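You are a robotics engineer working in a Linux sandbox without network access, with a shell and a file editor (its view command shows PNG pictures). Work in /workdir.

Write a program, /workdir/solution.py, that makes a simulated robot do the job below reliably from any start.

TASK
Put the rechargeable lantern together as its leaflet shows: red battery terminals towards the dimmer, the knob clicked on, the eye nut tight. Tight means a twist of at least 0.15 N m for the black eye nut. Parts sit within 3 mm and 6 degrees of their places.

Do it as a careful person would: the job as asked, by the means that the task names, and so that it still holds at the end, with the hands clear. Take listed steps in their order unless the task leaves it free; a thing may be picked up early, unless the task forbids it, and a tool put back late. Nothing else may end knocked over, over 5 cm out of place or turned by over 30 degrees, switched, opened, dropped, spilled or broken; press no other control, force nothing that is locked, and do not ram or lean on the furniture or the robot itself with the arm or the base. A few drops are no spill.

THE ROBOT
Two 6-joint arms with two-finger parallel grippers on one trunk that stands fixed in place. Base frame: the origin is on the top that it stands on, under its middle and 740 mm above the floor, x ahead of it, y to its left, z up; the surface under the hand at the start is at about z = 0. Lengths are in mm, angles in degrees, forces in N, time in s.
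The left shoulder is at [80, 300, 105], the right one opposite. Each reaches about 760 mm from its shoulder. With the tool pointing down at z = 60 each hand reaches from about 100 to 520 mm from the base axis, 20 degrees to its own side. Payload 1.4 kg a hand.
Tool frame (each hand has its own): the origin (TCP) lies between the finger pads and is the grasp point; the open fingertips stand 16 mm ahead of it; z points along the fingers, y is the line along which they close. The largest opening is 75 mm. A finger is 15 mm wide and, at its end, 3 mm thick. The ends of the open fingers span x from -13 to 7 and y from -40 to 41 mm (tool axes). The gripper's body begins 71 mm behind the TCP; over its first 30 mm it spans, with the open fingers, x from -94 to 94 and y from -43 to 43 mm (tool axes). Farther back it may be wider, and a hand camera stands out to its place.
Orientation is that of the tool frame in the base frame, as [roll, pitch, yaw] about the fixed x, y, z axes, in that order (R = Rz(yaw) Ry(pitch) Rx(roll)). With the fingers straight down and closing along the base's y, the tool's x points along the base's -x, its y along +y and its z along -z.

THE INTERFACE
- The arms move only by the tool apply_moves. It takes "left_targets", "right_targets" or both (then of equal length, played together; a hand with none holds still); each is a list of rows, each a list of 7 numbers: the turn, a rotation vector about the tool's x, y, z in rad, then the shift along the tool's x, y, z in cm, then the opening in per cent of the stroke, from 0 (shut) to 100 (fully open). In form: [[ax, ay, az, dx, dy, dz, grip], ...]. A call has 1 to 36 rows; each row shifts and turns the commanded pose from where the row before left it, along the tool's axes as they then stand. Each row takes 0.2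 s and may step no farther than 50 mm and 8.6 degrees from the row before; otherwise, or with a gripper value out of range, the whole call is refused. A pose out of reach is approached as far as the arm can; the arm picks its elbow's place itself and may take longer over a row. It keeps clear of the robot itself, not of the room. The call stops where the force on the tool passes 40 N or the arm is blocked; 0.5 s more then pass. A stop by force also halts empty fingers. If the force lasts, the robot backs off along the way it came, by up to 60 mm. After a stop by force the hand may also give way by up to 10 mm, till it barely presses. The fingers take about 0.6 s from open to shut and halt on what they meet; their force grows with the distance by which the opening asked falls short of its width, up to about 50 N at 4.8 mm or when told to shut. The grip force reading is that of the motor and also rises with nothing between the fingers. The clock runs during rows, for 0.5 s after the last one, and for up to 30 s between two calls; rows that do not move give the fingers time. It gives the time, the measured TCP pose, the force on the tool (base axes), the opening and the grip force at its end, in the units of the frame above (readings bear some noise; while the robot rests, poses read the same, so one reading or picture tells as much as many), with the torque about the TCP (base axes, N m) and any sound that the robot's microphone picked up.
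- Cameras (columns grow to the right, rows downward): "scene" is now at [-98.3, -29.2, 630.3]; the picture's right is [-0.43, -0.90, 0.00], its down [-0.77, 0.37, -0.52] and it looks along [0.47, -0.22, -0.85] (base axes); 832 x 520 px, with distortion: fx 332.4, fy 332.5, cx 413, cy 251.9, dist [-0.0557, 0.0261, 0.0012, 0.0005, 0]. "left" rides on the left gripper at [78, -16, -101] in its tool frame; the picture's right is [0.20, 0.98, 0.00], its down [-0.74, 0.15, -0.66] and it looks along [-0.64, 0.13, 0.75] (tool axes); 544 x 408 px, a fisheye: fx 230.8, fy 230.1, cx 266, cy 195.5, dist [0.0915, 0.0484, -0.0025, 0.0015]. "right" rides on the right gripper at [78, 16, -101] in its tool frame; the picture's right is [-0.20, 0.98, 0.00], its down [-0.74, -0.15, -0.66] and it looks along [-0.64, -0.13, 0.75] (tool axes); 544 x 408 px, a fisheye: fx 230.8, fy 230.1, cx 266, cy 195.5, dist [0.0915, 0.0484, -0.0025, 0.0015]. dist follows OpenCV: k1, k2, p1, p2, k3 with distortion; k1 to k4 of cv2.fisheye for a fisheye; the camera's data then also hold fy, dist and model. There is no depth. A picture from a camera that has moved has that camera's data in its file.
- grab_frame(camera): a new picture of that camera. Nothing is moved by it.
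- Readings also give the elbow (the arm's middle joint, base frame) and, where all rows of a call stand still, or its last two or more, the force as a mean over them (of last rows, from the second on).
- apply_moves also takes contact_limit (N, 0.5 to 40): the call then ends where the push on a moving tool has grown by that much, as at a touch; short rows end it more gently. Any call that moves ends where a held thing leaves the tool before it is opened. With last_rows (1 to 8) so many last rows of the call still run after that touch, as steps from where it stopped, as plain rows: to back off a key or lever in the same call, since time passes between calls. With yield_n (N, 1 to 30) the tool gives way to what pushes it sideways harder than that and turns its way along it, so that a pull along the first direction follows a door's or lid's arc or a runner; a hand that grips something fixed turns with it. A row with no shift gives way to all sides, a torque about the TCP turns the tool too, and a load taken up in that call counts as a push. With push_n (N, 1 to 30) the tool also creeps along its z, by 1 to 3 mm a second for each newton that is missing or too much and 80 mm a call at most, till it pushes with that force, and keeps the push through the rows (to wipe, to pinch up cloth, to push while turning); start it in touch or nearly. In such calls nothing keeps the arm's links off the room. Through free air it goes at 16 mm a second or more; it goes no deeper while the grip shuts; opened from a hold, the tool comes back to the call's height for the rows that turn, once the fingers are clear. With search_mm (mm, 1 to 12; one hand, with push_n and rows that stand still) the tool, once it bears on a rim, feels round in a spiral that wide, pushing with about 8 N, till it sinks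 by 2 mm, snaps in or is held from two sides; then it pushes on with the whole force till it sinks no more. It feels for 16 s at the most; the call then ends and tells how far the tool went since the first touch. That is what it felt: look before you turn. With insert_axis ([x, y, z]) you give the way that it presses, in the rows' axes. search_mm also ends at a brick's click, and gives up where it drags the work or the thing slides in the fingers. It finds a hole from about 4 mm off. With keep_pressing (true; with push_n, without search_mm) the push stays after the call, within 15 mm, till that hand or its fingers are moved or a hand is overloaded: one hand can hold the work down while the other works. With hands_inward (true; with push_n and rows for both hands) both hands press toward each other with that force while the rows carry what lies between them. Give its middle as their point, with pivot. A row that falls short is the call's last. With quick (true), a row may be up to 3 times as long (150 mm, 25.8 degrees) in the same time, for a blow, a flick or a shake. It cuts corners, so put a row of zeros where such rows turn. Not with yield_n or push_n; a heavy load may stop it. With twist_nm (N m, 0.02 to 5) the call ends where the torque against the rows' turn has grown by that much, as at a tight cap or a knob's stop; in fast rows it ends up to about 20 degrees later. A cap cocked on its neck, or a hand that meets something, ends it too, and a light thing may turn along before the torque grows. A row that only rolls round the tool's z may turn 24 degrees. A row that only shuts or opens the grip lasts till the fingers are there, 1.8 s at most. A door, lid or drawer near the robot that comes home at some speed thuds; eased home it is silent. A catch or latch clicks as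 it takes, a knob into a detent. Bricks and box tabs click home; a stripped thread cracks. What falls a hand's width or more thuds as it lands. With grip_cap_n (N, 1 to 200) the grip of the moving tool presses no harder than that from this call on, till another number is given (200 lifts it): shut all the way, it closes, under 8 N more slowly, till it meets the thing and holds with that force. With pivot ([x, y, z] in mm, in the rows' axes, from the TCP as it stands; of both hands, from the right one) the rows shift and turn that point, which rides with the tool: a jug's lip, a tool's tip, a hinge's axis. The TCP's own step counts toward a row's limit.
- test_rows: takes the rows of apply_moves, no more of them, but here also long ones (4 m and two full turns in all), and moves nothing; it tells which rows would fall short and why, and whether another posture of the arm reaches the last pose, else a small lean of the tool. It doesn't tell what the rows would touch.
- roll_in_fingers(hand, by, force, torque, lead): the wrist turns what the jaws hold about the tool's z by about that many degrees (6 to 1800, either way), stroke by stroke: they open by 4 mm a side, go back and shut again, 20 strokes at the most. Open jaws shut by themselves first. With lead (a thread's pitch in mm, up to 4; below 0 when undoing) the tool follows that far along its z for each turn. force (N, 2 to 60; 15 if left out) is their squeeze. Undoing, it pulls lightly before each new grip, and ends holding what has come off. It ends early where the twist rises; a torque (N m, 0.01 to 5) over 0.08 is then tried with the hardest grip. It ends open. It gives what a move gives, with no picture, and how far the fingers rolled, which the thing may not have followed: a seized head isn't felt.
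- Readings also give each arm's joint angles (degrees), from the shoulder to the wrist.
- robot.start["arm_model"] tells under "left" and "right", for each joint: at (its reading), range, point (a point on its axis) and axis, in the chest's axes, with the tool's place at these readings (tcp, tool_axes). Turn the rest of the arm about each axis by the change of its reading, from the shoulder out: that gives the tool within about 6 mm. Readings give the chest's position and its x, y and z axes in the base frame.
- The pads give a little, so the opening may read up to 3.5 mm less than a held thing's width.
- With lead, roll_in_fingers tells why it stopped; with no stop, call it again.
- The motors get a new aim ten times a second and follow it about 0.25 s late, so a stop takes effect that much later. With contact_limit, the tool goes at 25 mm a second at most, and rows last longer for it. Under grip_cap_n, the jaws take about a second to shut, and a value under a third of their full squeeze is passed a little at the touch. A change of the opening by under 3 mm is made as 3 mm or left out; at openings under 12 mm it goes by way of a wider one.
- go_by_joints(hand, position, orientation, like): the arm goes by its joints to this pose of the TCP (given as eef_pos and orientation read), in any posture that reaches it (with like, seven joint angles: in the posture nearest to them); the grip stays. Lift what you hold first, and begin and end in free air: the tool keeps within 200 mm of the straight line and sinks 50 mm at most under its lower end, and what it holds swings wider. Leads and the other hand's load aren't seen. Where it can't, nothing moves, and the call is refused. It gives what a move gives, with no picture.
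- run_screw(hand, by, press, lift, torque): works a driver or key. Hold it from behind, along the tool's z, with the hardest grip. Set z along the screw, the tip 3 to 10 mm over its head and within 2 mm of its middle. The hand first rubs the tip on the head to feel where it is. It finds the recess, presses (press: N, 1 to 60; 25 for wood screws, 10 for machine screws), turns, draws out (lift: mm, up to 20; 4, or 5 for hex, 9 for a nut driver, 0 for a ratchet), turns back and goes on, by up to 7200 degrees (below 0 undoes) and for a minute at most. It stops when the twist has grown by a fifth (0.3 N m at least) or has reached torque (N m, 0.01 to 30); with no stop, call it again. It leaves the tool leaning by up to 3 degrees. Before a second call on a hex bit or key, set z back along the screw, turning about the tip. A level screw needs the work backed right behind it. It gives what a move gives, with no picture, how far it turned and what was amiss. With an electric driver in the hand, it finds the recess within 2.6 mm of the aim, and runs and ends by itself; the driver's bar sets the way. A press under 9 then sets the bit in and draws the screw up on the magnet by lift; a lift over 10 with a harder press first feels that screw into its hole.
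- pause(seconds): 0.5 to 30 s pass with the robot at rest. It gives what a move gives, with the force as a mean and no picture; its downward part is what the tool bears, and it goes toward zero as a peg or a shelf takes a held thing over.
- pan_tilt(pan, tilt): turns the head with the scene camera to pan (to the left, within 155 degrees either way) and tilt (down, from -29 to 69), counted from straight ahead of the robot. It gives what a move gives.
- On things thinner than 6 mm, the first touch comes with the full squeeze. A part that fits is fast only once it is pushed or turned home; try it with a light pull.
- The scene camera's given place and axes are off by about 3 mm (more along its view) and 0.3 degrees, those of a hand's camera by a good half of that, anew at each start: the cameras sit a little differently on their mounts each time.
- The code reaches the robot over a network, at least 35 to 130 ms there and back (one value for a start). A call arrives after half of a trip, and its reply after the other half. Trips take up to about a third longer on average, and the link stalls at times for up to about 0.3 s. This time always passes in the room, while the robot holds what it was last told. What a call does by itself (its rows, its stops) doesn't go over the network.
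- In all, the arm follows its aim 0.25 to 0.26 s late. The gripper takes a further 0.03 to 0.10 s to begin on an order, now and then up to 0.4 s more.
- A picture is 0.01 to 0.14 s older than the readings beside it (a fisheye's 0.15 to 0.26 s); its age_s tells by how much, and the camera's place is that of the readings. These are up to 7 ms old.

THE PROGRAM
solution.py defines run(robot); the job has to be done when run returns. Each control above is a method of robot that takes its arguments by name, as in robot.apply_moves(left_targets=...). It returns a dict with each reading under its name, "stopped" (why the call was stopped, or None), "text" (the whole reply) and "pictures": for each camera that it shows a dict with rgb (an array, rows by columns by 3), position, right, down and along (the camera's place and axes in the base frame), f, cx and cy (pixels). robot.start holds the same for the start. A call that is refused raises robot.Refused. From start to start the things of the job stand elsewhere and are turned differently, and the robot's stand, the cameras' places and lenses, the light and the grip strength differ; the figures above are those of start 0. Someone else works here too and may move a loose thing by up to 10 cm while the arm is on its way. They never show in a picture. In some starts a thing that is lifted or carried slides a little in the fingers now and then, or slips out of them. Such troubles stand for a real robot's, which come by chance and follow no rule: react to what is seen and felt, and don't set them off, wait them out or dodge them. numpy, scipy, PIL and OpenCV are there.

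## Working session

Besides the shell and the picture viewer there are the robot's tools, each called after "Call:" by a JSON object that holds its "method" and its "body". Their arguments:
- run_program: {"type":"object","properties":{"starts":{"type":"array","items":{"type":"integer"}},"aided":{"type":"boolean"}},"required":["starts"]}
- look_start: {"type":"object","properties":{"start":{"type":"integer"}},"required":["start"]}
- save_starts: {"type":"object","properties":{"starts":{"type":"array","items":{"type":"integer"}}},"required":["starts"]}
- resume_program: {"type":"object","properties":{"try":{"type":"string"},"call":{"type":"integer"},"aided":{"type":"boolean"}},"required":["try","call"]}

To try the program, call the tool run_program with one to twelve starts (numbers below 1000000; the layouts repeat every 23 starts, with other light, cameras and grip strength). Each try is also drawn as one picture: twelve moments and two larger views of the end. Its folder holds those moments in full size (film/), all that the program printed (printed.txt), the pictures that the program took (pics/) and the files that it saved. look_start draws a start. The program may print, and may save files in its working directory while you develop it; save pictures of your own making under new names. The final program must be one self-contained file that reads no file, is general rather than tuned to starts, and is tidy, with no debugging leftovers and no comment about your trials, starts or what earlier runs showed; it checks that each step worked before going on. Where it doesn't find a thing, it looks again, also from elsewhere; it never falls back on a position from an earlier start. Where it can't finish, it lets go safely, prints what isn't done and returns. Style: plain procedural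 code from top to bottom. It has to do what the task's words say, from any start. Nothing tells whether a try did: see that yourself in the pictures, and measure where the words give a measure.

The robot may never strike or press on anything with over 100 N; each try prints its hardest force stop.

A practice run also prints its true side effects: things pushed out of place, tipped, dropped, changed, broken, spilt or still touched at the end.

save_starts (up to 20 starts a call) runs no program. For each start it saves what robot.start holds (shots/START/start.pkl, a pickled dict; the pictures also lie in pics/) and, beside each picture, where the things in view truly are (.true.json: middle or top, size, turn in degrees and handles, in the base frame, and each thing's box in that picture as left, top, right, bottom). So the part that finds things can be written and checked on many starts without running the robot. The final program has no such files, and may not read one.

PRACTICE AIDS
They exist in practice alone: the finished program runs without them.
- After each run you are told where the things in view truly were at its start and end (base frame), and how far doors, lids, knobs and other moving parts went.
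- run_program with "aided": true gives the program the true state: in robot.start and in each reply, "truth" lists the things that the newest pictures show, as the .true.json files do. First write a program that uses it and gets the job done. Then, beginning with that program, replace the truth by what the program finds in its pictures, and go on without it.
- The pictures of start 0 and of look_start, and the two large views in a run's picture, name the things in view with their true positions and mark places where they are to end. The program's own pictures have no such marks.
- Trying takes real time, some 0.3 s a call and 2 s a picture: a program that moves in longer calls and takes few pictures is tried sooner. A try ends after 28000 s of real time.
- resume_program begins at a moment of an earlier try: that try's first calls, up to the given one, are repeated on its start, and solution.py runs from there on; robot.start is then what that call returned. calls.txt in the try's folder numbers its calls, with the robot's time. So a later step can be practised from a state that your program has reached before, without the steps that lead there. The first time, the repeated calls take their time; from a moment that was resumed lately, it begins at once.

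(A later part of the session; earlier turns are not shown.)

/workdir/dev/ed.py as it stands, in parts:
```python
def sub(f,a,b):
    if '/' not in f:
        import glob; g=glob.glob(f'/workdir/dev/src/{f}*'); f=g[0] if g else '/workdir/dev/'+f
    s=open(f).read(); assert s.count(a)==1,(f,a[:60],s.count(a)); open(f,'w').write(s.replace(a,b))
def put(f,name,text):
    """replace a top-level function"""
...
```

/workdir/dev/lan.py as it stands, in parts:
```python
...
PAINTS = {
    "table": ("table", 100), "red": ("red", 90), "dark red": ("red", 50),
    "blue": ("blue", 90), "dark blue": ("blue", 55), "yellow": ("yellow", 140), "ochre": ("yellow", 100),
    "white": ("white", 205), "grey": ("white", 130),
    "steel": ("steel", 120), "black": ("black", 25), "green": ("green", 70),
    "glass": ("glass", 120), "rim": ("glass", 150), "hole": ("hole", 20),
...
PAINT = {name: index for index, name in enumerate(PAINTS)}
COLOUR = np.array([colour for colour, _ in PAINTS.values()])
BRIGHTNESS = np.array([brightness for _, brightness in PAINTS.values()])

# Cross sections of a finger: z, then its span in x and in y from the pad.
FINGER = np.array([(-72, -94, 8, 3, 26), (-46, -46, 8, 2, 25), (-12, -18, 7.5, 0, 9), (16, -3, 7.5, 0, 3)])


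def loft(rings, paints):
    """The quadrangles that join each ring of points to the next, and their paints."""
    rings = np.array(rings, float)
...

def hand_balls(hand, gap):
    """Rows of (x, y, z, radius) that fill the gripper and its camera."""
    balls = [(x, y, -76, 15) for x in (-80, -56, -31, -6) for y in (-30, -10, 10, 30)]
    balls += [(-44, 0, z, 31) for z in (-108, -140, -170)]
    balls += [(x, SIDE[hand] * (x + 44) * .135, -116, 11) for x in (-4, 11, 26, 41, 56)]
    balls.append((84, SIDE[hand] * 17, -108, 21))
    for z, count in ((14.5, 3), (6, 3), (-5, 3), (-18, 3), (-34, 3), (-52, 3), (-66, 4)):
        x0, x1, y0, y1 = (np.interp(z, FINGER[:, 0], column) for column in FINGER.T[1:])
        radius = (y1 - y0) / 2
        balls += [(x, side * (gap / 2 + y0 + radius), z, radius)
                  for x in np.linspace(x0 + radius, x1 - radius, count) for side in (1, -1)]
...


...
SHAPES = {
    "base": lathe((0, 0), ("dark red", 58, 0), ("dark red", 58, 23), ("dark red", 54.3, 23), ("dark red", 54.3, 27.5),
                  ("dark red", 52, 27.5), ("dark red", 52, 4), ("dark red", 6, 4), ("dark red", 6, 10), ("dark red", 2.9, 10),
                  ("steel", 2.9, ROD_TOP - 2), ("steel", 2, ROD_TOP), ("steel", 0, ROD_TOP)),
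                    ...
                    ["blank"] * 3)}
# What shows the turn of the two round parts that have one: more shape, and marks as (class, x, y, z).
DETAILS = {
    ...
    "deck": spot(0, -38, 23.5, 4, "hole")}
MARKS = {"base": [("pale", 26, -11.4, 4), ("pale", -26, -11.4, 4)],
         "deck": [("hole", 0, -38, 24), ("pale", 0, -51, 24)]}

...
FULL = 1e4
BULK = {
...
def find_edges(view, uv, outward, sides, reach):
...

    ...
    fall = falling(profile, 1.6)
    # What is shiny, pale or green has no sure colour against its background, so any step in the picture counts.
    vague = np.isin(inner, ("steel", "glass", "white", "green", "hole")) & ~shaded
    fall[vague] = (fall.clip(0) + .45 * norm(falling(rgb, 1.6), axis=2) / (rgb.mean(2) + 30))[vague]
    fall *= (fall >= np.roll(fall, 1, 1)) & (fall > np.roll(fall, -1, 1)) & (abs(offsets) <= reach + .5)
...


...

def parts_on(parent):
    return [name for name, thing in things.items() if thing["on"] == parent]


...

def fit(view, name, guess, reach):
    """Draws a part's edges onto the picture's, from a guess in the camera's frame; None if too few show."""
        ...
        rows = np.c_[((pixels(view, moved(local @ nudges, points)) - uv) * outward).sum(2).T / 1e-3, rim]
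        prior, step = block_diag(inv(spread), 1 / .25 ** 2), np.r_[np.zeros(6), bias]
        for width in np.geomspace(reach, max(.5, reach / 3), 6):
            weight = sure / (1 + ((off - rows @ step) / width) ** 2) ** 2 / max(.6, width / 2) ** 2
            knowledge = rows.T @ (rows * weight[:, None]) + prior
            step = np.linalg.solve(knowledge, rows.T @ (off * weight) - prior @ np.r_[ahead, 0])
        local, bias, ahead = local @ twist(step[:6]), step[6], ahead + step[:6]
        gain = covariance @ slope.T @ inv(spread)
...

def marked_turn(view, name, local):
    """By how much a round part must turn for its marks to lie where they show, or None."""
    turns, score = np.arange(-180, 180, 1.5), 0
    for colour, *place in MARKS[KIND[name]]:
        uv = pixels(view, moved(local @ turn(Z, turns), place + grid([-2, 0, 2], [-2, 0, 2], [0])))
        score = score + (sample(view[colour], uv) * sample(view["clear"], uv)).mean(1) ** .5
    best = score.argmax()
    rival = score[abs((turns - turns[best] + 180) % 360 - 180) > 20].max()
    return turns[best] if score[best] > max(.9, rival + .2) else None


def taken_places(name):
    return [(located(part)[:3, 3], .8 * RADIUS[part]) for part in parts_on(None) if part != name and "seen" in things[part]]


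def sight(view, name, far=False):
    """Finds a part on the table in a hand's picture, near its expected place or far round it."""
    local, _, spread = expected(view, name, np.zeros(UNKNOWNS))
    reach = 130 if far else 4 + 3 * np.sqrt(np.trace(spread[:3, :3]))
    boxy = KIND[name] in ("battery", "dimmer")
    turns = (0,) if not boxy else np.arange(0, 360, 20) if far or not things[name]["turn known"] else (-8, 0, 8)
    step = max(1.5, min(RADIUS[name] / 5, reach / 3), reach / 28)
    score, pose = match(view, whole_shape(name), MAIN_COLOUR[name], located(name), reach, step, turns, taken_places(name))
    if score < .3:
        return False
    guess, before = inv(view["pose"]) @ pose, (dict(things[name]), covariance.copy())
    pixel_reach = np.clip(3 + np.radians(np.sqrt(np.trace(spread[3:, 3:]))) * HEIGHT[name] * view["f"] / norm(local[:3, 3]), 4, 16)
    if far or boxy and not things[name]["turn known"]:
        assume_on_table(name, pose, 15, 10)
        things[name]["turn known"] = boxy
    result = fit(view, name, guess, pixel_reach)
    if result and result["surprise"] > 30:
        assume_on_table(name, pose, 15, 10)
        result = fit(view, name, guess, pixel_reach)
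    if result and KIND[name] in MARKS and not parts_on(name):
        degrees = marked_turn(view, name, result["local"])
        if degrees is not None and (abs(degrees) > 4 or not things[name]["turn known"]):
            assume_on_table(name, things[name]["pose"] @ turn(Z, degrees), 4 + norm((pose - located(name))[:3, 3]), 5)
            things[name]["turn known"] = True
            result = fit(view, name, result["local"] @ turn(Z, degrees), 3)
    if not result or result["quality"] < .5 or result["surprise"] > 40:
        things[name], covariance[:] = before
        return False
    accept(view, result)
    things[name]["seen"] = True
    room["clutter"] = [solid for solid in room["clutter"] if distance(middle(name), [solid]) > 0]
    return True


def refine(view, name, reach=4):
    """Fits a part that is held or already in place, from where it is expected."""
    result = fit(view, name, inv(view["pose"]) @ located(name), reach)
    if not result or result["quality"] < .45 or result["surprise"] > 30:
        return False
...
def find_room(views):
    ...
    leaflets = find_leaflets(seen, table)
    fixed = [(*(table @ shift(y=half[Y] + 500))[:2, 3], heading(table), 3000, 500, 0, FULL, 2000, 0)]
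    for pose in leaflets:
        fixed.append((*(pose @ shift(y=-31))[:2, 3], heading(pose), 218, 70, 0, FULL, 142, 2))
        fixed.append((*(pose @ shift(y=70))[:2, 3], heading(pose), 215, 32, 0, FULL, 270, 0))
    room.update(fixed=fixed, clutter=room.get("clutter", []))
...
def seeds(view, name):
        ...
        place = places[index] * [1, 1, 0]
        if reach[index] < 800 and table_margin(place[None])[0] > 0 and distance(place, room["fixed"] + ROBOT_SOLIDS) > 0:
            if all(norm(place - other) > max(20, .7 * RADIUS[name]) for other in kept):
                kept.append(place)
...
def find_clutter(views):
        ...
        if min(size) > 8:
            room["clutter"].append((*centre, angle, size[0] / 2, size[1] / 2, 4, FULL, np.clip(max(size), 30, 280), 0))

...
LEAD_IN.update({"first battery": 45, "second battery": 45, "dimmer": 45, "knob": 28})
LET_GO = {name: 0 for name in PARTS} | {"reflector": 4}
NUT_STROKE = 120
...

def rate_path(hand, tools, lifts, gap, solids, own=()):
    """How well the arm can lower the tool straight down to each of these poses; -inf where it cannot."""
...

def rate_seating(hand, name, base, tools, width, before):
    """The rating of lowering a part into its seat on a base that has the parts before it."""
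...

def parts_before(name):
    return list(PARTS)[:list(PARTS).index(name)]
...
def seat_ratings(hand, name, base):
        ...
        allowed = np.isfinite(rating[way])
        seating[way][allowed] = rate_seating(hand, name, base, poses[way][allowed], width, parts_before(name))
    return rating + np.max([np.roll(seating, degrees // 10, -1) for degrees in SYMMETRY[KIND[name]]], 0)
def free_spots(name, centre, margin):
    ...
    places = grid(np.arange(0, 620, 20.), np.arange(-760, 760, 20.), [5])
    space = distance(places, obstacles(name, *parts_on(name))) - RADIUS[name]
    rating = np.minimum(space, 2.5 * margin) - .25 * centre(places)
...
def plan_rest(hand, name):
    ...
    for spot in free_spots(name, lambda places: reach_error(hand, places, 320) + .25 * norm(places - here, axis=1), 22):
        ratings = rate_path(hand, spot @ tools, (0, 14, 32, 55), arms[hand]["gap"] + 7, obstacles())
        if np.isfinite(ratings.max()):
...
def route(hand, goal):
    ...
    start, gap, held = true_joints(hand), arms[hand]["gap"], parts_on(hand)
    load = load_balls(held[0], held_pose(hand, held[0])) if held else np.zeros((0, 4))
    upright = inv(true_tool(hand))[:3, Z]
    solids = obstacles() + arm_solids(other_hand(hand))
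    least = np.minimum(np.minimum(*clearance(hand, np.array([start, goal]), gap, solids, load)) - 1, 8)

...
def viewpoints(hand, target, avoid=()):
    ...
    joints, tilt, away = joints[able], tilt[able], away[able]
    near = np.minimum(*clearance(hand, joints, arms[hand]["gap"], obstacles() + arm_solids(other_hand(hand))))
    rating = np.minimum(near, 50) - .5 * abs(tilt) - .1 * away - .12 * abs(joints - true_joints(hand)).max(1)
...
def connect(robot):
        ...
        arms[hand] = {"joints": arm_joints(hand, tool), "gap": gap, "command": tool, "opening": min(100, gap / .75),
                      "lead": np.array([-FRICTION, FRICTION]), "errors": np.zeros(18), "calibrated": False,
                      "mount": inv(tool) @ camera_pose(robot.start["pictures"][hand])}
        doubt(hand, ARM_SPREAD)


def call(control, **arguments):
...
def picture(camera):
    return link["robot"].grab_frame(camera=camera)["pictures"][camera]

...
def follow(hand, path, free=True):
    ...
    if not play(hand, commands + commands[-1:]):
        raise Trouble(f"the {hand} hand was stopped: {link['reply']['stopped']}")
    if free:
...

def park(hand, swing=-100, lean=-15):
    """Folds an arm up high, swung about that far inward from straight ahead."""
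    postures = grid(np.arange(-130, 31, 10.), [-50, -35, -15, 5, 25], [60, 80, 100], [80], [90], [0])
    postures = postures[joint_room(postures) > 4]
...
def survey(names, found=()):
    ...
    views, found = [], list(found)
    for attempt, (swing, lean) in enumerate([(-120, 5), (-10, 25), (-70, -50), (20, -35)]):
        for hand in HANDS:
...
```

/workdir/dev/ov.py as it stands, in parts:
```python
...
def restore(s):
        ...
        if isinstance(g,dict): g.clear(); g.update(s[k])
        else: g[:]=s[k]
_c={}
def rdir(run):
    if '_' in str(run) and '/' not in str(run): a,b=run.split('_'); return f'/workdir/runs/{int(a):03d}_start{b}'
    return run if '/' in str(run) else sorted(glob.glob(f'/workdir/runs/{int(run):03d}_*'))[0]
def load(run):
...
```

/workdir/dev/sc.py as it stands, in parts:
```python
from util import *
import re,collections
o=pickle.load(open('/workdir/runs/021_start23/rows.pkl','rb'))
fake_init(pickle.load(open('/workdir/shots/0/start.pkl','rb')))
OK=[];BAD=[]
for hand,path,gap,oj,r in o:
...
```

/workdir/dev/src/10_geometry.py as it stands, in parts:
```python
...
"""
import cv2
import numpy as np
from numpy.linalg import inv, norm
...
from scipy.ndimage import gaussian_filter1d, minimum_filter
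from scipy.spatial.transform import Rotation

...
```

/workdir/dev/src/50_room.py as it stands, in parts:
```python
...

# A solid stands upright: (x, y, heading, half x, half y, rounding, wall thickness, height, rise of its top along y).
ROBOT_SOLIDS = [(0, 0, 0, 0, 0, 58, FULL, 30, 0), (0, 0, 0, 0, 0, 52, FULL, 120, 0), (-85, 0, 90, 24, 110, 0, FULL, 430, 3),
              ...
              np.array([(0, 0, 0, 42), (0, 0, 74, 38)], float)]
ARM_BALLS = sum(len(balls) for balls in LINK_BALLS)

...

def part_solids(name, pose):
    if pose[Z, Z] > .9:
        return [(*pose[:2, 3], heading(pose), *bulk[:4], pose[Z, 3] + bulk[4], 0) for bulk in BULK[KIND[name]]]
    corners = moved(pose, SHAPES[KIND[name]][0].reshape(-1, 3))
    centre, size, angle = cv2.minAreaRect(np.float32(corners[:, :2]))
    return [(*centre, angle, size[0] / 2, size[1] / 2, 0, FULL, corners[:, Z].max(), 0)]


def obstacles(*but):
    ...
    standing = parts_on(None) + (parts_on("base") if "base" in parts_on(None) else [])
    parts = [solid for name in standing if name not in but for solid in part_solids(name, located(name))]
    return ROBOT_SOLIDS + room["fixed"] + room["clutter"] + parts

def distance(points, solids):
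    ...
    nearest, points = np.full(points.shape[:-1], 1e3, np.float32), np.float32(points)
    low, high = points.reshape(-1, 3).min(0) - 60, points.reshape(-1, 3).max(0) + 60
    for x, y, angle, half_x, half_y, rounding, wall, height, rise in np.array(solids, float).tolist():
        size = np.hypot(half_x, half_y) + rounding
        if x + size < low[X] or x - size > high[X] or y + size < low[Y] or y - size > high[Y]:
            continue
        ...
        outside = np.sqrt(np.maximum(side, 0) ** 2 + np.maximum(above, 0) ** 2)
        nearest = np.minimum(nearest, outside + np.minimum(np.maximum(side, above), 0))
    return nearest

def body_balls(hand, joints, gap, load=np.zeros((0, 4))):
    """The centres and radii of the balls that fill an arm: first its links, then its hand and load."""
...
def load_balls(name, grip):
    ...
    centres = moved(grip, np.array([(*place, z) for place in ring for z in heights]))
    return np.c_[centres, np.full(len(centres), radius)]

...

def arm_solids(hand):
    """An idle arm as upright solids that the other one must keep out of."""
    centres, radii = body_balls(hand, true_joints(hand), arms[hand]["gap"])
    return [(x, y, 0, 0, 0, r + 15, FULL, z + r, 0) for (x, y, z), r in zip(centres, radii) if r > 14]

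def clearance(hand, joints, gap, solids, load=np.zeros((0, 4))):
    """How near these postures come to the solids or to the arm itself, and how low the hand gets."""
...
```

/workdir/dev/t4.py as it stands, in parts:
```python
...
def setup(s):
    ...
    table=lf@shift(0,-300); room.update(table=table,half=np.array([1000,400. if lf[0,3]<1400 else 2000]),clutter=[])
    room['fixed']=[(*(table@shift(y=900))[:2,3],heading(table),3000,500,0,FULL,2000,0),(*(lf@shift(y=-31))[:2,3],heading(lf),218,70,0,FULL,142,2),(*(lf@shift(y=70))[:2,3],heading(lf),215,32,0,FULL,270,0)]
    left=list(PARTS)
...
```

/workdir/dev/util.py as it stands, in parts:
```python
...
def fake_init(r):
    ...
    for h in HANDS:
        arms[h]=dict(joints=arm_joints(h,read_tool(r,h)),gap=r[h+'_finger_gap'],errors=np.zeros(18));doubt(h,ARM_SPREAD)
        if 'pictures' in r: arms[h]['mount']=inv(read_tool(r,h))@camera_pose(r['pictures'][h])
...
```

```bash
cd /workdir/dev; cp -r src /workdir/tmp/src_before_fixes; cat > /tmp/e.py <<'E'
import sys; sys.path.insert(0,'/workdir/dev')
from ed import *
sub('10','import cv2\n','import re\n\nimport cv2\n')
# ---- shapes
sub('20','''(16, -3, 7.5, 0, 3)])
''','''(16, -3, 7.5, 0, 3)])
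# Its outline as the hand's camera sees it: x, y from the pad, z.
FINGER_OUTLINE = np.array([(7.1, 19.3, -41.8), (7.2, 7.1, -12.9), (7, 2.4, 14.3), (6.1, 0, 14.8), (-4.3, -.2, 14.2),
                           (-18.4, -.1, -1.8), (-41.3, 1.4, -27.7)])
''')
sub('20','''BRIGHTNESS = np.array([brightness for _, brightness in PAINTS.values()])
''','''BRIGHTNESS = np.array([brightness for _, brightness in PAINTS.values()])
# What is shiny, pale or green has no sure colour against its background.
VAGUE = np.isin(list(PAINTS), ("steel", "glass", "rim", "white", "grey", "green", "hole", "dark blue"))
''')
sub('30','''    # What is shiny, pale or green has no sure colour against its background, so any step in the picture counts.
    vague = np.isin(inner, ("steel", "glass", "white", "green", "hole")) & ~shaded
''','''    vague = VAGUE[sides[0]] & ~shaded
''')
sub('20','''# What shows the turn of the two round parts that have one: more shape, and marks as (class, x, y, z).''',
 '''# What shows the turn of the base and the deck: more shape, and marks as (class, x, y, z) on them and what they carry.''')
sub('20','''         "deck": [("hole", 0, -38, 24), ("pale", 0, -51, 24)]}''','''         "battery": [("blue", 0, 0, 34), ("black", 0, 17, 34)],
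         "dimmer": [("green", 11, 0, 25), ("green", -11, 0, 25), ("pale", 0, 0, 52)],
         "deck": [("hole", 0, -38, 24), ("pale", 0, -51, 24)],
         "knob": [("yellow", 0, 0, 15)]}''')
sub('20','''def hand_balls(hand, gap):
    """Rows of (x, y, z, radius) that fill the gripper and its camera."""
    balls = [(x, y, -76, 15) for x in (-80, -56, -31, -6) for y in (-30, -10, 10, 30)]
    balls += [(-44, 0, z, 31) for z in (-108, -140, -170)]
    balls += [(x, SIDE[hand] * (x + 44) * .135, -116, 11) for x in (-4, 11, 26, 41, 56)]
    balls.append((84, SIDE[hand] * 17, -108, 21))
''','''def hand_balls(hand, gap):
    """Rows of (x, y, z, radius, radius that the robot keeps clear of itself) that fill the gripper and its camera."""
    balls = [(x, y, -76, 15, 23) for x in (-80, -56, -31, -6) for y in (-30, -10, 10, 30)]
    balls += [(-44, 0, z, 31, 31) for z in (-108, -140, -170)]
    balls += [(x, SIDE[hand] * (x + 44) * .135, -116, 11, 0) for x in (-4, 11, 26, 41, 56)]
    balls.append((84, SIDE[hand] * 17, -108, 21, 8))
''')
sub('20','(x, side * (gap / 2 + y0 + radius), z, radius)','(x, side * (gap / 2 + y0 + radius), z, radius, radius)')
# ---- estimate
sub('40','''def parts_on(parent):''','''def respin(name, degrees):
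    """Turns a part's estimate about its own axis, and takes that turn as roughly known."""
    slots, spin = SLOTS[name], np.kron(np.eye(2), turn(Z, -degrees)[:3, :3])
    spin[5] = 0
    covariance[slots] = spin @ covariance[slots]
    covariance[:, slots] = covariance[:, slots] @ spin.T
    doubt(name, [0, 0, 0, 0, 0, 6])
    things[name].update({"pose": things[name]["pose"] @ turn(Z, degrees), "turn known": True})


def parts_on(parent):''')
sub('40','''def fit(view, name, guess, reach):''','''def robust_step(rows, off, sure, reach, prior, ahead, step):
    """The change that best closes the gaps to the edges found, heeding those less that disagree; and what it then knows."""
    for width in np.geomspace(reach, max(.5, reach / 3), 6):
        weight = sure / (1 + ((off - rows @ step) / width) ** 2) ** 2 / max(.6, width / 2) ** 2
        knowledge = rows.T @ (rows * weight[:, None]) + prior
        step = np.linalg.solve(knowledge, rows.T @ (off * weight) - prior @ ahead)
    return step, knowledge


def align_camera(hand, picture):
    """Measures how a camera sits on its hand by the outline of the open fingers."""
    def seen(errors, along):
        edge = np.array([np.interp(along, range(len(FINGER_OUTLINE)), column) for column in FINGER_OUTLINE.T]).T
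        points = np.concatenate([(edge + [0, arms[hand]["gap"] / 2, 0]) * [1, side, 1] for side in (1, -1)])
        return pixels(view, moved(inv(twist(errors) @ arms[hand]["mount"]), points))

    view, errors = {**picture, **colour_classes(hand, picture["rgb"])}, np.zeros(6)
    along = grid(range(len(FINGER_OUTLINE) - 1), np.arange(.1, 1, .1)).sum(1)
    sides = np.tile([[PAINT["steel"]], [PAINT["table"]]], 2 * len(along))
    for reach in (9, 6, 4, 2.5, 1.5):
        uv = seen(errors, along)
        tangent = (seen(errors, along + 1e-3) - uv) * np.repeat([1, -1], len(along))[:, None]
        outward = tangent[:, ::-1] * [-1, 1] / norm(tangent, axis=1, keepdims=True)
        off, sure = find_edges(view, uv, outward, sides, reach)
        rows = ((seen(errors + 1e-3 * np.eye(6), along) - uv) * outward).sum(2).T / 1e-3
        step, knowledge = robust_step(rows, off, sure, reach, np.diag(ARM_SPREAD[12:] ** -2), errors, np.zeros(6))
        errors = errors + step
    if np.mean((abs(off - rows @ step) < .7) & (sure > .25)) > .65:
        slots = SLOTS[hand][12:]
        arms[hand]["errors"][12:] = errors
        covariance[np.ix_(slots, slots)] = inv(knowledge) + np.diag([.4, .4, .4, .05, .05, .05]) ** 2


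def fit(view, name, guess, reach):''')
sub('40','''        prior, step = block_diag(inv(spread), 1 / .25 ** 2), np.r_[np.zeros(6), bias]
        for width in np.geomspace(reach, max(.5, reach / 3), 6):
            weight = sure / (1 + ((off - rows @ step) / width) ** 2) ** 2 / max(.6, width / 2) ** 2
            knowledge = rows.T @ (rows * weight[:, None]) + prior
            step = np.linalg.solve(knowledge, rows.T @ (off * weight) - prior @ np.r_[ahead, 0])
''','''        prior = block_diag(inv(spread), 1 / .25 ** 2)
        step, knowledge = robust_step(rows, off, sure, reach, prior, np.r_[ahead, 0], np.r_[np.zeros(6), bias])
''')
put('40','marked_turn','''
def marked_turn(view, name, local):
    """By how much the base or the deck must turn for its marks to lie where they show, or None."""
    turns, score = np.arange(-180, 180, 1.5), 0
    if inv(local)[Z, 3] < .55 * norm(local[:3, 3]):
        return None
    for part in carried_with(name) or [name] + parts_on(name):
        pose = local @ turn(Z, turns) @ inv(located(name)) @ located(part)
        for colour, *place in MARKS.get(KIND[part], ()):
            uv = pixels(view, moved(pose, place + grid([-2, 0, 2], [-2, 0, 2], [0])))
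            score = score + (sample(view[colour], uv) * sample(view["clear"], uv)).mean(1) ** .5
    best = score.argmax()
    rival = score[abs((turns - turns[best] + 180) % 360 - 180) > 30].max()
    return turns[best] if score[best] > max(.9, rival + .2) else None
''')
put('40','sight','''
def sight(view, name, far=False):
    """Finds a part on the table in a hand's picture, near its expected place or far round it."""
    local, _, spread = expected(view, name, np.zeros(UNKNOWNS))
    reach = 130 if far else 4 + 3 * np.sqrt(np.trace(spread[:3, :3]))
    boxy, turns = KIND[name] in ("battery", "dimmer"), (0,)
    if boxy or far and parts_on(name):
        turns = np.arange(0, 360, 20) if far or not things[name]["turn known"] else (-8, 0, 8)
    step = max(1.5, min(RADIUS[name] / 5, reach / 3), reach / 28)
    score, pose = match(view, whole_shape(name), MAIN_COLOUR[name], located(name), reach, step, turns, taken_places(name))
    if score < .3:
        return False
    guess, before = inv(view["pose"]) @ pose, (dict(things[name]), covariance.copy())
    pixel_reach = np.clip(3 + np.radians(np.sqrt(np.trace(spread[3:, 3:]))) * HEIGHT[name] * view["f"] / norm(local[:3, 3]), 4, 16)
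    if boxy and not things[name]["turn known"]:
        respin(name, heading(inv(located(name)) @ pose))
    result = None if far else fit(view, name, guess, pixel_reach)
    # What surprises has been moved; where that does not explain it either, the arm is not where it was thought to be.
    if far or result and result["surprise"] > 30:
        assume_on_table(name, pose, 15, 10)
        things[name]["turn known"] &= boxy or norm((pose - located(name))[:3, 3]) < 8 and not far
        result = fit(view, name, guess, pixel_reach)
    if result and result["surprise"] > 30 and result["quality"] > .8:
        doubt(view["camera"], ARM_SPREAD * (np.arange(18) < 6))
        result = fit(view, name, guess, pixel_reach)
    if result and name in DETAILS and not (parts_on(name) and things[name]["turn known"]):
        degrees = marked_turn(view, name, result["local"])
        if degrees is not None and (abs(degrees) > 10 or not things[name]["turn known"]):
            respin(name, degrees)
            result = fit(view, name, result["local"] @ turn(Z, degrees), 3)
    if not result or result["quality"] < .5 or result["surprise"] > 40:
        things[name], covariance[:] = before
        return False
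    accept(view, result)
    things[name]["seen"] = True
    room["clutter"] = [solid for solid in room["clutter"] if distance(middle(name), [solid]) > 0]
    return True
''')
sub('40','''        assume_on_table(name, pose, 15, 10)
        things[name]["turn known"] &= boxy or norm((pose - located(name))[:3, 3]) < 8 and not far
''','''        things[name]["turn known"] &= boxy or bool(norm((pose - located(name))[:3, 3]) < 8)
        assume_on_table(name, pose, 15, 10)
''')
# ---- room
s=open('/workdir/dev/src/50_room.py').read()
i=s.index('# A solid stands'); j=s.index('ARM_BALLS = ')
s=s[:i]+'''def solid(x, y, height, angle=0, half_x=0, half_y=0, rounding=0, wall=FULL, rise=0, padding=0):
    """An upright box with rounded corners, hollow beyond its wall, its top rising along y, padded all round."""
    return x, y, height, angle, half_x, half_y, rounding, wall, rise, padding


# The room that the robot keeps free round its trunk, its mast and the feet of its arms.
ROBOT_SOLIDS = [solid(0, 0, 11, padding=72)] + [solid(-18 - 27 * step, 0, 113 + 84 * step, padding=40) for step in range(5)]
ROBOT_SOLIDS += [piece for y in (300, -300) for piece in (solid(62, y, 21, half_y=82, padding=51), solid(61, y, 112, padding=73))]
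LINK_BALLS = [np.array([(0, 0, z, r, r) for z, r in ((60, 42), (115, 42), (170, 45), (220, 50), (264, 55))], float),
              np.array([(x, 0, z, r, r - 20) for x, z, r in ((-45, 45, 50), (-60, 100, 40), (-60, 150, 38), (-60, 200, 38))], float),
              np.array([(0, 0, 0, 42, 64), (0, 0, 74, 38, 60)], float)]
NO_LOAD = np.zeros((0, 5))
PARKED = np.array([-100., 10, 70, 80, 90, 0])
'''+s[j:]
open('/workdir/dev/src/50_room.py','w').write(s)
put('50','part_solids','''
def part_solids(name, pose):
    if pose[Z, Z] > .9:
        return [solid(*pose[:2, 3], pose[Z, 3] + bulk[4], heading(pose), *bulk[:4]) for bulk in BULK[KIND[name]]]
    corners = moved(pose, SHAPES[KIND[name]][0].reshape(-1, 3))
    centre, size, angle = cv2.minAreaRect(np.float32(corners[:, :2]))
    return [solid(*centre, corners[:, Z].max(), angle, size[0] / 2, size[1] / 2)]
''')
sub('50','''    parts = [solid for name in standing if name not in but for solid in part_solids(name, located(name))]
    return ROBOT_SOLIDS + room["fixed"] + room["clutter"] + parts''','''    parts = [piece for name in standing if name not in but for piece in part_solids(name, located(name))]
    return room["fixed"] + room["clutter"] + parts''')
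sub('50','''    for x, y, angle, half_x, half_y, rounding, wall, height, rise in np.array(solids, float).tolist():
        size = np.hypot(half_x, half_y) + rounding
''','''    for x, y, height, angle, half_x, half_y, rounding, wall, rise, padding in np.array(solids, float).tolist():
        size = np.hypot(half_x, half_y) + rounding + padding
''')
sub('50','outside + np.minimum(np.maximum(side, above), 0))','outside + np.minimum(np.maximum(side, above), 0) - padding)')
sub('50','.min(0) - 60, points.reshape(-1, 3).max(0) + 60','.min(0) - 90, points.reshape(-1, 3).max(0) + 90')
put('50','body_balls','''
def body_balls(hand, joints, gap, load=NO_LOAD):
    """The centres and the two radii of the balls that fill an arm: first its links, then its hand and load."""
    sets = LINK_BALLS + [np.r_[hand_balls(hand, gap), load]]
    centres = [moved(pose, balls[:, :3]) for pose, balls in zip(link_poses(hand, joints), sets)]
    return np.concatenate(centres, -2), *np.concatenate(sets)[:, 3:].T
''')
sub('50','np.c_[centres, np.full(len(centres), radius)]','np.c_[centres, np.full((len(centres), 2), radius)]')
put('50','arm_solids','''
def arm_solids(hand, joints):
    """An idle arm as solids that the other one must keep out of."""
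    centres, radii, _ = body_balls(hand, joints, 75)
    extra = np.where(np.arange(len(radii)) < len(LINK_BALLS[0]), 13, 30)
    return [solid(*centre, padding=radius + more) for centre, radius, more in zip(centres, radii, extra) if radius > 14]
''')
put('50','clearance','''
def nearness(hand, joints, gap, solids):
    centres, radii, _ = body_balls(hand, joints, gap)
    return (distance(centres, solids) - radii).min(-1)


def clearance(hand, joints, gap, solids, load=NO_LOAD, idle=None):
    """How near these postures come to the solids, the robot and its idle arm, and how low the hand gets."""
    centres, radii, kept_free = body_balls(hand, joints, gap, load)
    near = (distance(centres[..., 3:, :], solids) - radii[3:]).min(-1)
    robot = ROBOT_SOLIDS + arm_solids(other_hand(hand), arms[other_hand(hand)]["joints"] if idle is None else idle)
    as_read = body_balls(hand, joints - offsets(hand), gap, load)[0]
    near = np.minimum(near, 7 + (distance(as_read[..., 5:, :], robot) - kept_free[5:]).min(-1))
    bulky = ARM_BALLS + np.flatnonzero(radii[ARM_BALLS:] > 11.5)
    apart = norm(centres[..., bulky, None, :] - centres[..., None, :8, :], axis=-1) - radii[bulky, None] - radii[:8]
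    for posture in arms[hand]["barred"]:
        near = np.minimum(near, 1.5 * norm((joints - posture) * [1, 1, 1, .5, .5, .2], axis=-1) - 3)
    return np.minimum(near, apart.min((-1, -2))), (centres[..., Z] - radii - 4 * (radii > 14))[..., ARM_BALLS:].min(-1)
''')
sub('40','[solid for solid in room["clutter"] if distance(middle(name), [solid]) > 0]','[piece for piece in room["clutter"] if distance(middle(name), [piece]) > 0]')
# ---- survey
sub('55','centres, radii = body_balls','centres, radii, _ = body_balls')
sub('55','''    fixed = [(*(table @ shift(y=half[Y] + 500))[:2, 3], heading(table), 3000, 500, 0, FULL, 2000, 0)]''','''    fixed = [solid(*(table @ shift(y=half[Y] + 500))[:2, 3], 2000, heading(table), 3000, 500)]''')
sub('55','''(*(pose @ shift(y=-31))[:2, 3], heading(pose), 218, 70, 0, FULL, 142, 2)''','''solid(*(pose @ shift(y=-31))[:2, 3], 142, heading(pose), 218, 70, rise=2)''')
sub('55','''(*(pose @ shift(y=70))[:2, 3], heading(pose), 215, 32, 0, FULL, 270, 0)''','''solid(*(pose @ shift(y=70))[:2, 3], 270, heading(pose), 215, 32)''')
sub('55','''        if reach[index] < 800 and table_margin(place[None])[0] > 0 and distance(place, room["fixed"] + ROBOT_SOLIDS) > 0:
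''','''        free = distance(place, room["fixed"]) > 0 and distance(place, ROBOT_SOLIDS) > -14
        if free and reach[index] < 800 and table_margin(place[None])[0] > 0:
''')
sub('55','''(*centre, angle, size[0] / 2, size[1] / 2, 4, FULL, np.clip(max(size), 30, 280), 0)''','''solid(*centre, np.clip(max(size), 30, 280), angle, size[0] / 2, size[1] / 2, 4)''')
# ---- plan
sub('60','{"reflector": 4}','{"reflector": 7.5}')
put('60','rate_path','''
def rate_path(hand, tools, lifts, gap, solids, own=(), slack=0):
    """How well the arm can lower the tool straight down to each of these poses; -inf where it cannot."""
    joints = arm_joints(hand, shift(z=np.array(lifts, float)) @ tools[..., None, :, :])
    spare = joint_room(joints - offsets(hand)).min(-1)
    rating = np.full(spare.shape, -np.inf)
    able = (spare > 3 - slack) & (abs(np.diff(joints, axis=-2)).max((-1, -2)) < 50) & (joints[..., 2].min(-1) > 28 - slack)
    if able.any():
        near, low = (value.min(-1) for value in clearance(hand, joints[able], gap, solids, idle=PARKED))
        inner = nearness(hand, joints[able], gap, own).min(-1) if own else 9
        value = 1.5 * np.minimum(near, 14) + np.minimum(spare[able], 9) + 2 * np.minimum(inner, 4)
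        rating[able] = np.where((near > 3 - slack) & (low > -1.5) & (inner > -.8 - slack), value, -np.inf)
    return rating
''')
put('60','rate_seating','''
def rate_seating(hand, name, base, tools, width, slack=0):
    """The rating of lowering a part into its seat; a far-stretched arm is too soft to do it well."""
    before = list(PARTS)[:list(PARTS).index(name)]
    own = [piece for part in before for piece in part_solids(part, base @ SEAT[part])]
    lifts = np.linspace(LET_GO[name], LEAD_IN[name], 2 + int(LEAD_IN[name] / 28))
    solids = obstacles(name, *before, *parts_on("base")) + part_solids("base", base)[-1:]
    turns, gap = ((0, NUT_STROKE / 2, -NUT_STROKE / 2), width + 9) if name == "nut" else ((0,), width + 5)
    ratings = [rate_path(hand, base @ SEAT[name] @ turn(Z, degrees) @ tools, lifts, gap, solids, own, slack) for degrees in turns]
    return np.min(ratings, 0) - .1 * max(0, reach_error(hand, base[:3, 3], 0) - 420)
''')
put('60','parts_before','')
sub('60','width, parts_before(name))','width)')
sub('60','obstacles(name, *parts_on(name))) - RADIUS[name]','ROBOT_SOLIDS + obstacles(name, *parts_on(name))) - RADIUS[name]')
sub('60','''if held else np.zeros((0, 4))''','if held else NO_LOAD')
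sub('60','''    solids = obstacles() + arm_solids(other_hand(hand))
''','''    solids = obstacles()
''')
sub('60','obstacles() + arm_solids(other_hand(hand))))','obstacles()))')
sub('80','obstacles() + arm_solids(other_hand(hand)))','obstacles())')
sub('80','def park(hand, swing=-100, lean=-15):','def park(hand, swing=PARKED[0], lean=PARKED[1]):')
sub('80','[-50, -35, -15, 5, 25], [60, 80, 100]','[-50, -35, -15, 10, 25], [50, 70, 90]')
sub('80','[(-120, 5), ','[(-120, 10), ')
# ---- motion
sub('70','''"calibrated": False,
''','''"calibrated": False, "barred": [],
''')
sub('70','''        doubt(hand, ARM_SPREAD)
''','''        doubt(hand, ARM_SPREAD)
        align_camera(hand, robot.start["pictures"][hand])
''')
put('70','call','''
def ask(control, **arguments):
    try:
        return getattr(link["robot"], control)(**arguments)
    except link["robot"].Refused as refusal:
        raise Trouble(f"the robot refused {control}: {refusal}")


def call(control, **arguments):
    reply = link["reply"] = ask(control, **arguments)
    for hand in HANDS:
        note_joints(hand, read_pose(reply, hand))
        arms[hand]["gap"] = reply[hand + "_finger_gap"]
    link["heard"] += str(reply.get("heard") or "")
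    return reply
''')
sub('70','link["robot"].grab_frame(camera=camera)','ask("grab_frame", camera=camera)')
put('70','play','''
def rows_through(hand, poses):
    steps = untwist(inv(poses[:-1]) @ poses[1:])
    rows = np.c_[np.radians(steps[:, 3:]), steps[:, :3] / 10, np.full(len(steps), arms[hand]["opening"])]
    return {hand + "_targets": rows.tolist()}


def falls_short(hand, poses, reply):
    """Whether the robot says that a row is out of its reach; the first such posture is barred from now on."""
    row = re.search(r"(?:out of reach|would fall short).*?row (\\d+)", reply["text"])
    if row:
        arms[hand]["barred"].append(arm_joints(hand, poses[int(row[1])]) + offsets(hand))
    return bool(row)


def passable(hand, path):
    """Asks the robot whether the arm can go through these true joint angles."""
    joints = path[np.int32(np.linspace(0, len(path) - 1, 36))] - offsets(hand)
    poses = np.r_[[arms[hand]["command"]], tool_pose(hand, joints.clip(JOINT_LOW + .2, JOINT_HIGH - .2))]
    return not falls_short(hand, poses, ask("test_rows", **rows_through(hand, poses)))


def play(hand, joints, **options):
    """Commands these joint angles row by row; returns whether the robot went through them all."""
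    arm, poses = arms[hand], [arms[hand]["command"]]
    for before, after in zip([commanded(hand), *joints], joints):
        after = np.clip(after, JOINT_LOW + .2, JOINT_HIGH - .2)
        step = untwist(inv(poses[-1]) @ tool_pose(hand, after))
        pieces = 1 + int(max(norm(step[:3]) / 40, norm(step[3:]) / 7))
        poses += list(tool_pose(hand, np.linspace(before, after, pieces + 1)[1:]))
    for first in range(0, len(poses) - 1, 36):
        chunk = np.array(poses[first:first + 37])
        reply = call("apply_moves", **rows_through(hand, chunk), **options)
        if falls_short(hand, chunk, reply) or reply["stopped"]:
            arm["command"] = tool_pose(hand, arm["joints"] + arm["lead"].mean(0) * (not reply["stopped"]))
            return False
        arm["command"] = chunk[-1]
    return True
''')
sub('70','''was stopped: {link['reply']['stopped']}")''','''was stopped: {link['reply']['stopped'] or 'out of reach'}")''')
put('70','travel','''
def travel(hand, goal, descent=0):
    """Takes the arm to a posture from which the tool can then go straight down by so much."""
    onward = arm_joints(hand, shift(z=np.linspace(0, -descent, 2 + int(descent))) @ tool_pose(hand, goal))
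    for _ in range(3):
        path = joint_path(route(hand, goal), .25)
        if passable(hand, np.r_[path[::4], onward]):
            rows = 4 + len(path) // (13 if parts_on(hand) else 17)
            return follow(hand, path[np.int32(np.round(eased(rows) * (len(path) - 1)))])
        if abs(onward - arms[hand]["barred"][-1]).max(1).min() < 2:
            break
    raise Trouble(f"the {hand} arm would meet the robot")
''')
E
python3 /tmp/e.py && sed -i "s/from scipy.spatial.transform import Rotation/&/" src/10_geometry.py && sed -i "s/errors=np.zeros(18));doubt/errors=np.zeros(18),barred=[]);doubt/" util.py && python3 - <<'E'
s=open('/workdir/dev/t4.py').read()
s=s.replace("""[(*(table@shift(y=900))[:2,3],heading(table),3000,500,0,FULL,2000,0),(*(lf@shift(y=-31))[:2,3],heading(lf),218,70,0,FULL,142,2),(*(lf@shift(y=70))[:2,3],heading(lf),215,32,0,FULL,270,0)]""","""[solid(*(table@shift(y=900))[:2,3],2000,heading(table),3000,500),solid(*(lf@shift(y=-31))[:2,3],142,heading(lf),218,70,rise=2),solid(*(lf@shift(y=70))[:2,3],270,heading(lf),215,32)]""")
open('/workdir/dev/t4.py','w').write(s)
s=open('/workdir/dev/ov.py').read()
s=s.replace("""        else: g[:]=s[k]
""","""        else: g[:]=s[k]
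    for a in arms.values(): a.setdefault('barred',[])
    for k in ('fixed','clutter'):
        if k in room: room[k]=[p if len(p)==10 else solid(p[0],p[1],p[7],*p[2:7],p[8]) for p in room[k]]
""",1)
open('/workdir/dev/ov.py','w').write(s)
E
python3 build.py; (python3 t4.py 0 1 2 3 4 5 6 7 8 9 10 11 > /tmp/p1.txt 2>&1 &) ; python3 t4.py 12 13 14 15 16 17 18 19 20 21 22 > /tmp/p2.txt 2>&1; sleep 15; cat /tmp/p1.txt /tmp/p2.txt
```

```text
0 miss[] base [ 373. -157.] r [344, 553] w 16 2s | fir:r0 sec:r40 dim:r-5>r-40 dec:r-55 kno:r5 ref:r20 col:r-20 glo:r-35 hoo:r-20 nut:r-30 5s
1 miss[] base [ 329. -145.] r [310, 519] w 23 1s | fir:r15 sec:r35 dim:l-5>r-40 dec:r30 kno:r20 ref:r20 col:r-35 glo:r-25 hoo:r-25 nut:r-25 4s
2 miss[] base [ 381. -195.] r [337, 589] w 22 1s | fir:r-10>r-50 sec:r-15>r10 dim:r-40 dec:r-55 kno:r-5 ref:r20 col:r-20 glo:r-30 hoo:r-50 nut:r-30 5s
3 miss[] base [ 390. -203.] r [343, 601] w 21 1s | fir:r-45 sec:r5 dim:r-5>r-40 dec:r25 kno:r10 ref:r-20>r20 col:r-25 glo:r-25 hoo:r-20 nut:r-30 4s
4 miss[] base [379.   8.] r [443, 432] w 14 11s | fir:l-25>l-50 sec:l0 dim:l-5>l-5>l-5>l-5>LOOP dec:l30 kno:l15 ref:r25 col:r-30 glo:r-30 hoo:r-25 nut:r-40 16s
5 miss[] base [330. -45.] r [371, 438] w 18 2s | fir:r-10>r10 sec:r10 dim:l-5>r-5 dec:r-5>r25 kno:r-5 ref:r-20>r20 col:r-25 glo:r-30 hoo:r-20 nut:r-30 7s
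6 miss[] base [ 327. -456.] r [309, 801] w 22 1s | fir:r15 sec:r10 dim:r-40 dec:r25 kno:r-5 ref:r20 col:r-20 glo:r-40 hoo:r-15 nut:r-30 3s
7 miss['knob'] base [428. -73.] r [432, 523] w 16 2s | fir:r-50 sec:r-55 dim:l-5>r-40 dec:l-5>r30 ref:r25 col:r-30 glo:r-30 hoo:r-25 nut:r-40 5s
8 miss[] base [ 269. -378.] r [223, 709] w 19 2s | fir:r20>r10 sec:r10 dim:r10 dec:r30 kno:r10 ref:r25 col:r-25 glo:r-30 hoo:r-20 nut:r-20 5s
9 miss[] base [ 404. -128.] r [384, 549] w 14 11s | fir:r0 sec:r0 dim:l-5>r-40 dec:r25 kno:r-5 ref:r25 col:r-25 glo:r-35 hoo:r-20 nut:r-35 15s
12 miss[] base [ 250. -228.] r [203, 561] w 19 2s | fir:r-5>r35 sec:r35 dim:r10 dec:r30 kno:r-5 ref:r20 col:r-25 glo:r-30 hoo:r-20 nut:r-20 5s
13 miss[] base [ 308. -117.] r [308, 485] w 19 2s | fir:r25>r10 sec:r-5>r35 dim:r-40 dec:r-55 kno:r-40 ref:r20 col:r-20 glo:r-25 hoo:r-30 nut:r-30 6s
14 miss[] base [ 189. -111.] r [228, 430] w 22 1s | fir:r15 sec:r40 dim:l-40 dec:r30 kno:r5 ref:r25 col:r-30 glo:r-30 hoo:r-15 nut:r-25 3s
15 miss[] base [277.   8.] r [376, 363] w 17 2s | fir:r15 sec:l15 dim:r-40 dec:r30 kno:r0 ref:r20 col:r-25 glo:r-30 hoo:r-20 nut:r-30 5s
16 miss[] base [364. -42.] r [398, 457] w 19 2s | fir:r-30>r10 sec:r10 dim:r-40 dec:l-5>r30 kno:r30 ref:r20 col:r-25 glo:r-30 hoo:r-20 nut:r-35 5s
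17 miss[] base [ 422. -151.] r [391, 578] w 15 2s | fir:r0 sec:r-5>r-45 dim:r-40 dec:r25 kno:r15 ref:r25 col:r-25 glo:r-30 hoo:r-20 nut:r-35 4s
18 miss[] base [ 452. -258.] r [394, 681] w 17 2s | fir:r15 sec:r-20>r35 dim:r15 dec:r-55 kno:r-5 ref:r20 col:r-25 glo:r-30 hoo:r-20 nut:r-30 4s
19 miss[] base [231. -74.] r [283, 411] w 19 2s | fir:l-15>l-50 sec:l-45>r-50 dim:l-10>r-5 dec:l30 kno:l-5 ref:l30 col:l-25 glo:r-25 hoo:r-15 nut:r-40 6s
20 miss[] base [ 554. -247.] r [496, 737] w 2 -> right [ 300. -360.] turn 5 w 23 11s | fir:r0 sec:r5 dim:r-5>r-40 dec:r30 kno:r5 ref:r25 col:r-20 glo:r-25 hoo:r-30 nut:r-30 14s
21 miss[] base [ 301. -168.] r [274, 526] w 19 2s | fir:r0 sec:r-45 dim:r-5 dec:r30 kno:r5 ref:r20 col:r-20 glo:r-25 hoo:r-15 nut:r-20 4s
22 miss[] base [ 381. -125.] r [365, 532] w 22 1s | fir:r15 sec:r10 dim:r-40 dec:r-5>r30 kno:r-5 ref:r-25>r20 col:r-25 glo:r-25 hoo:r-20 nut:r-30 4s
```

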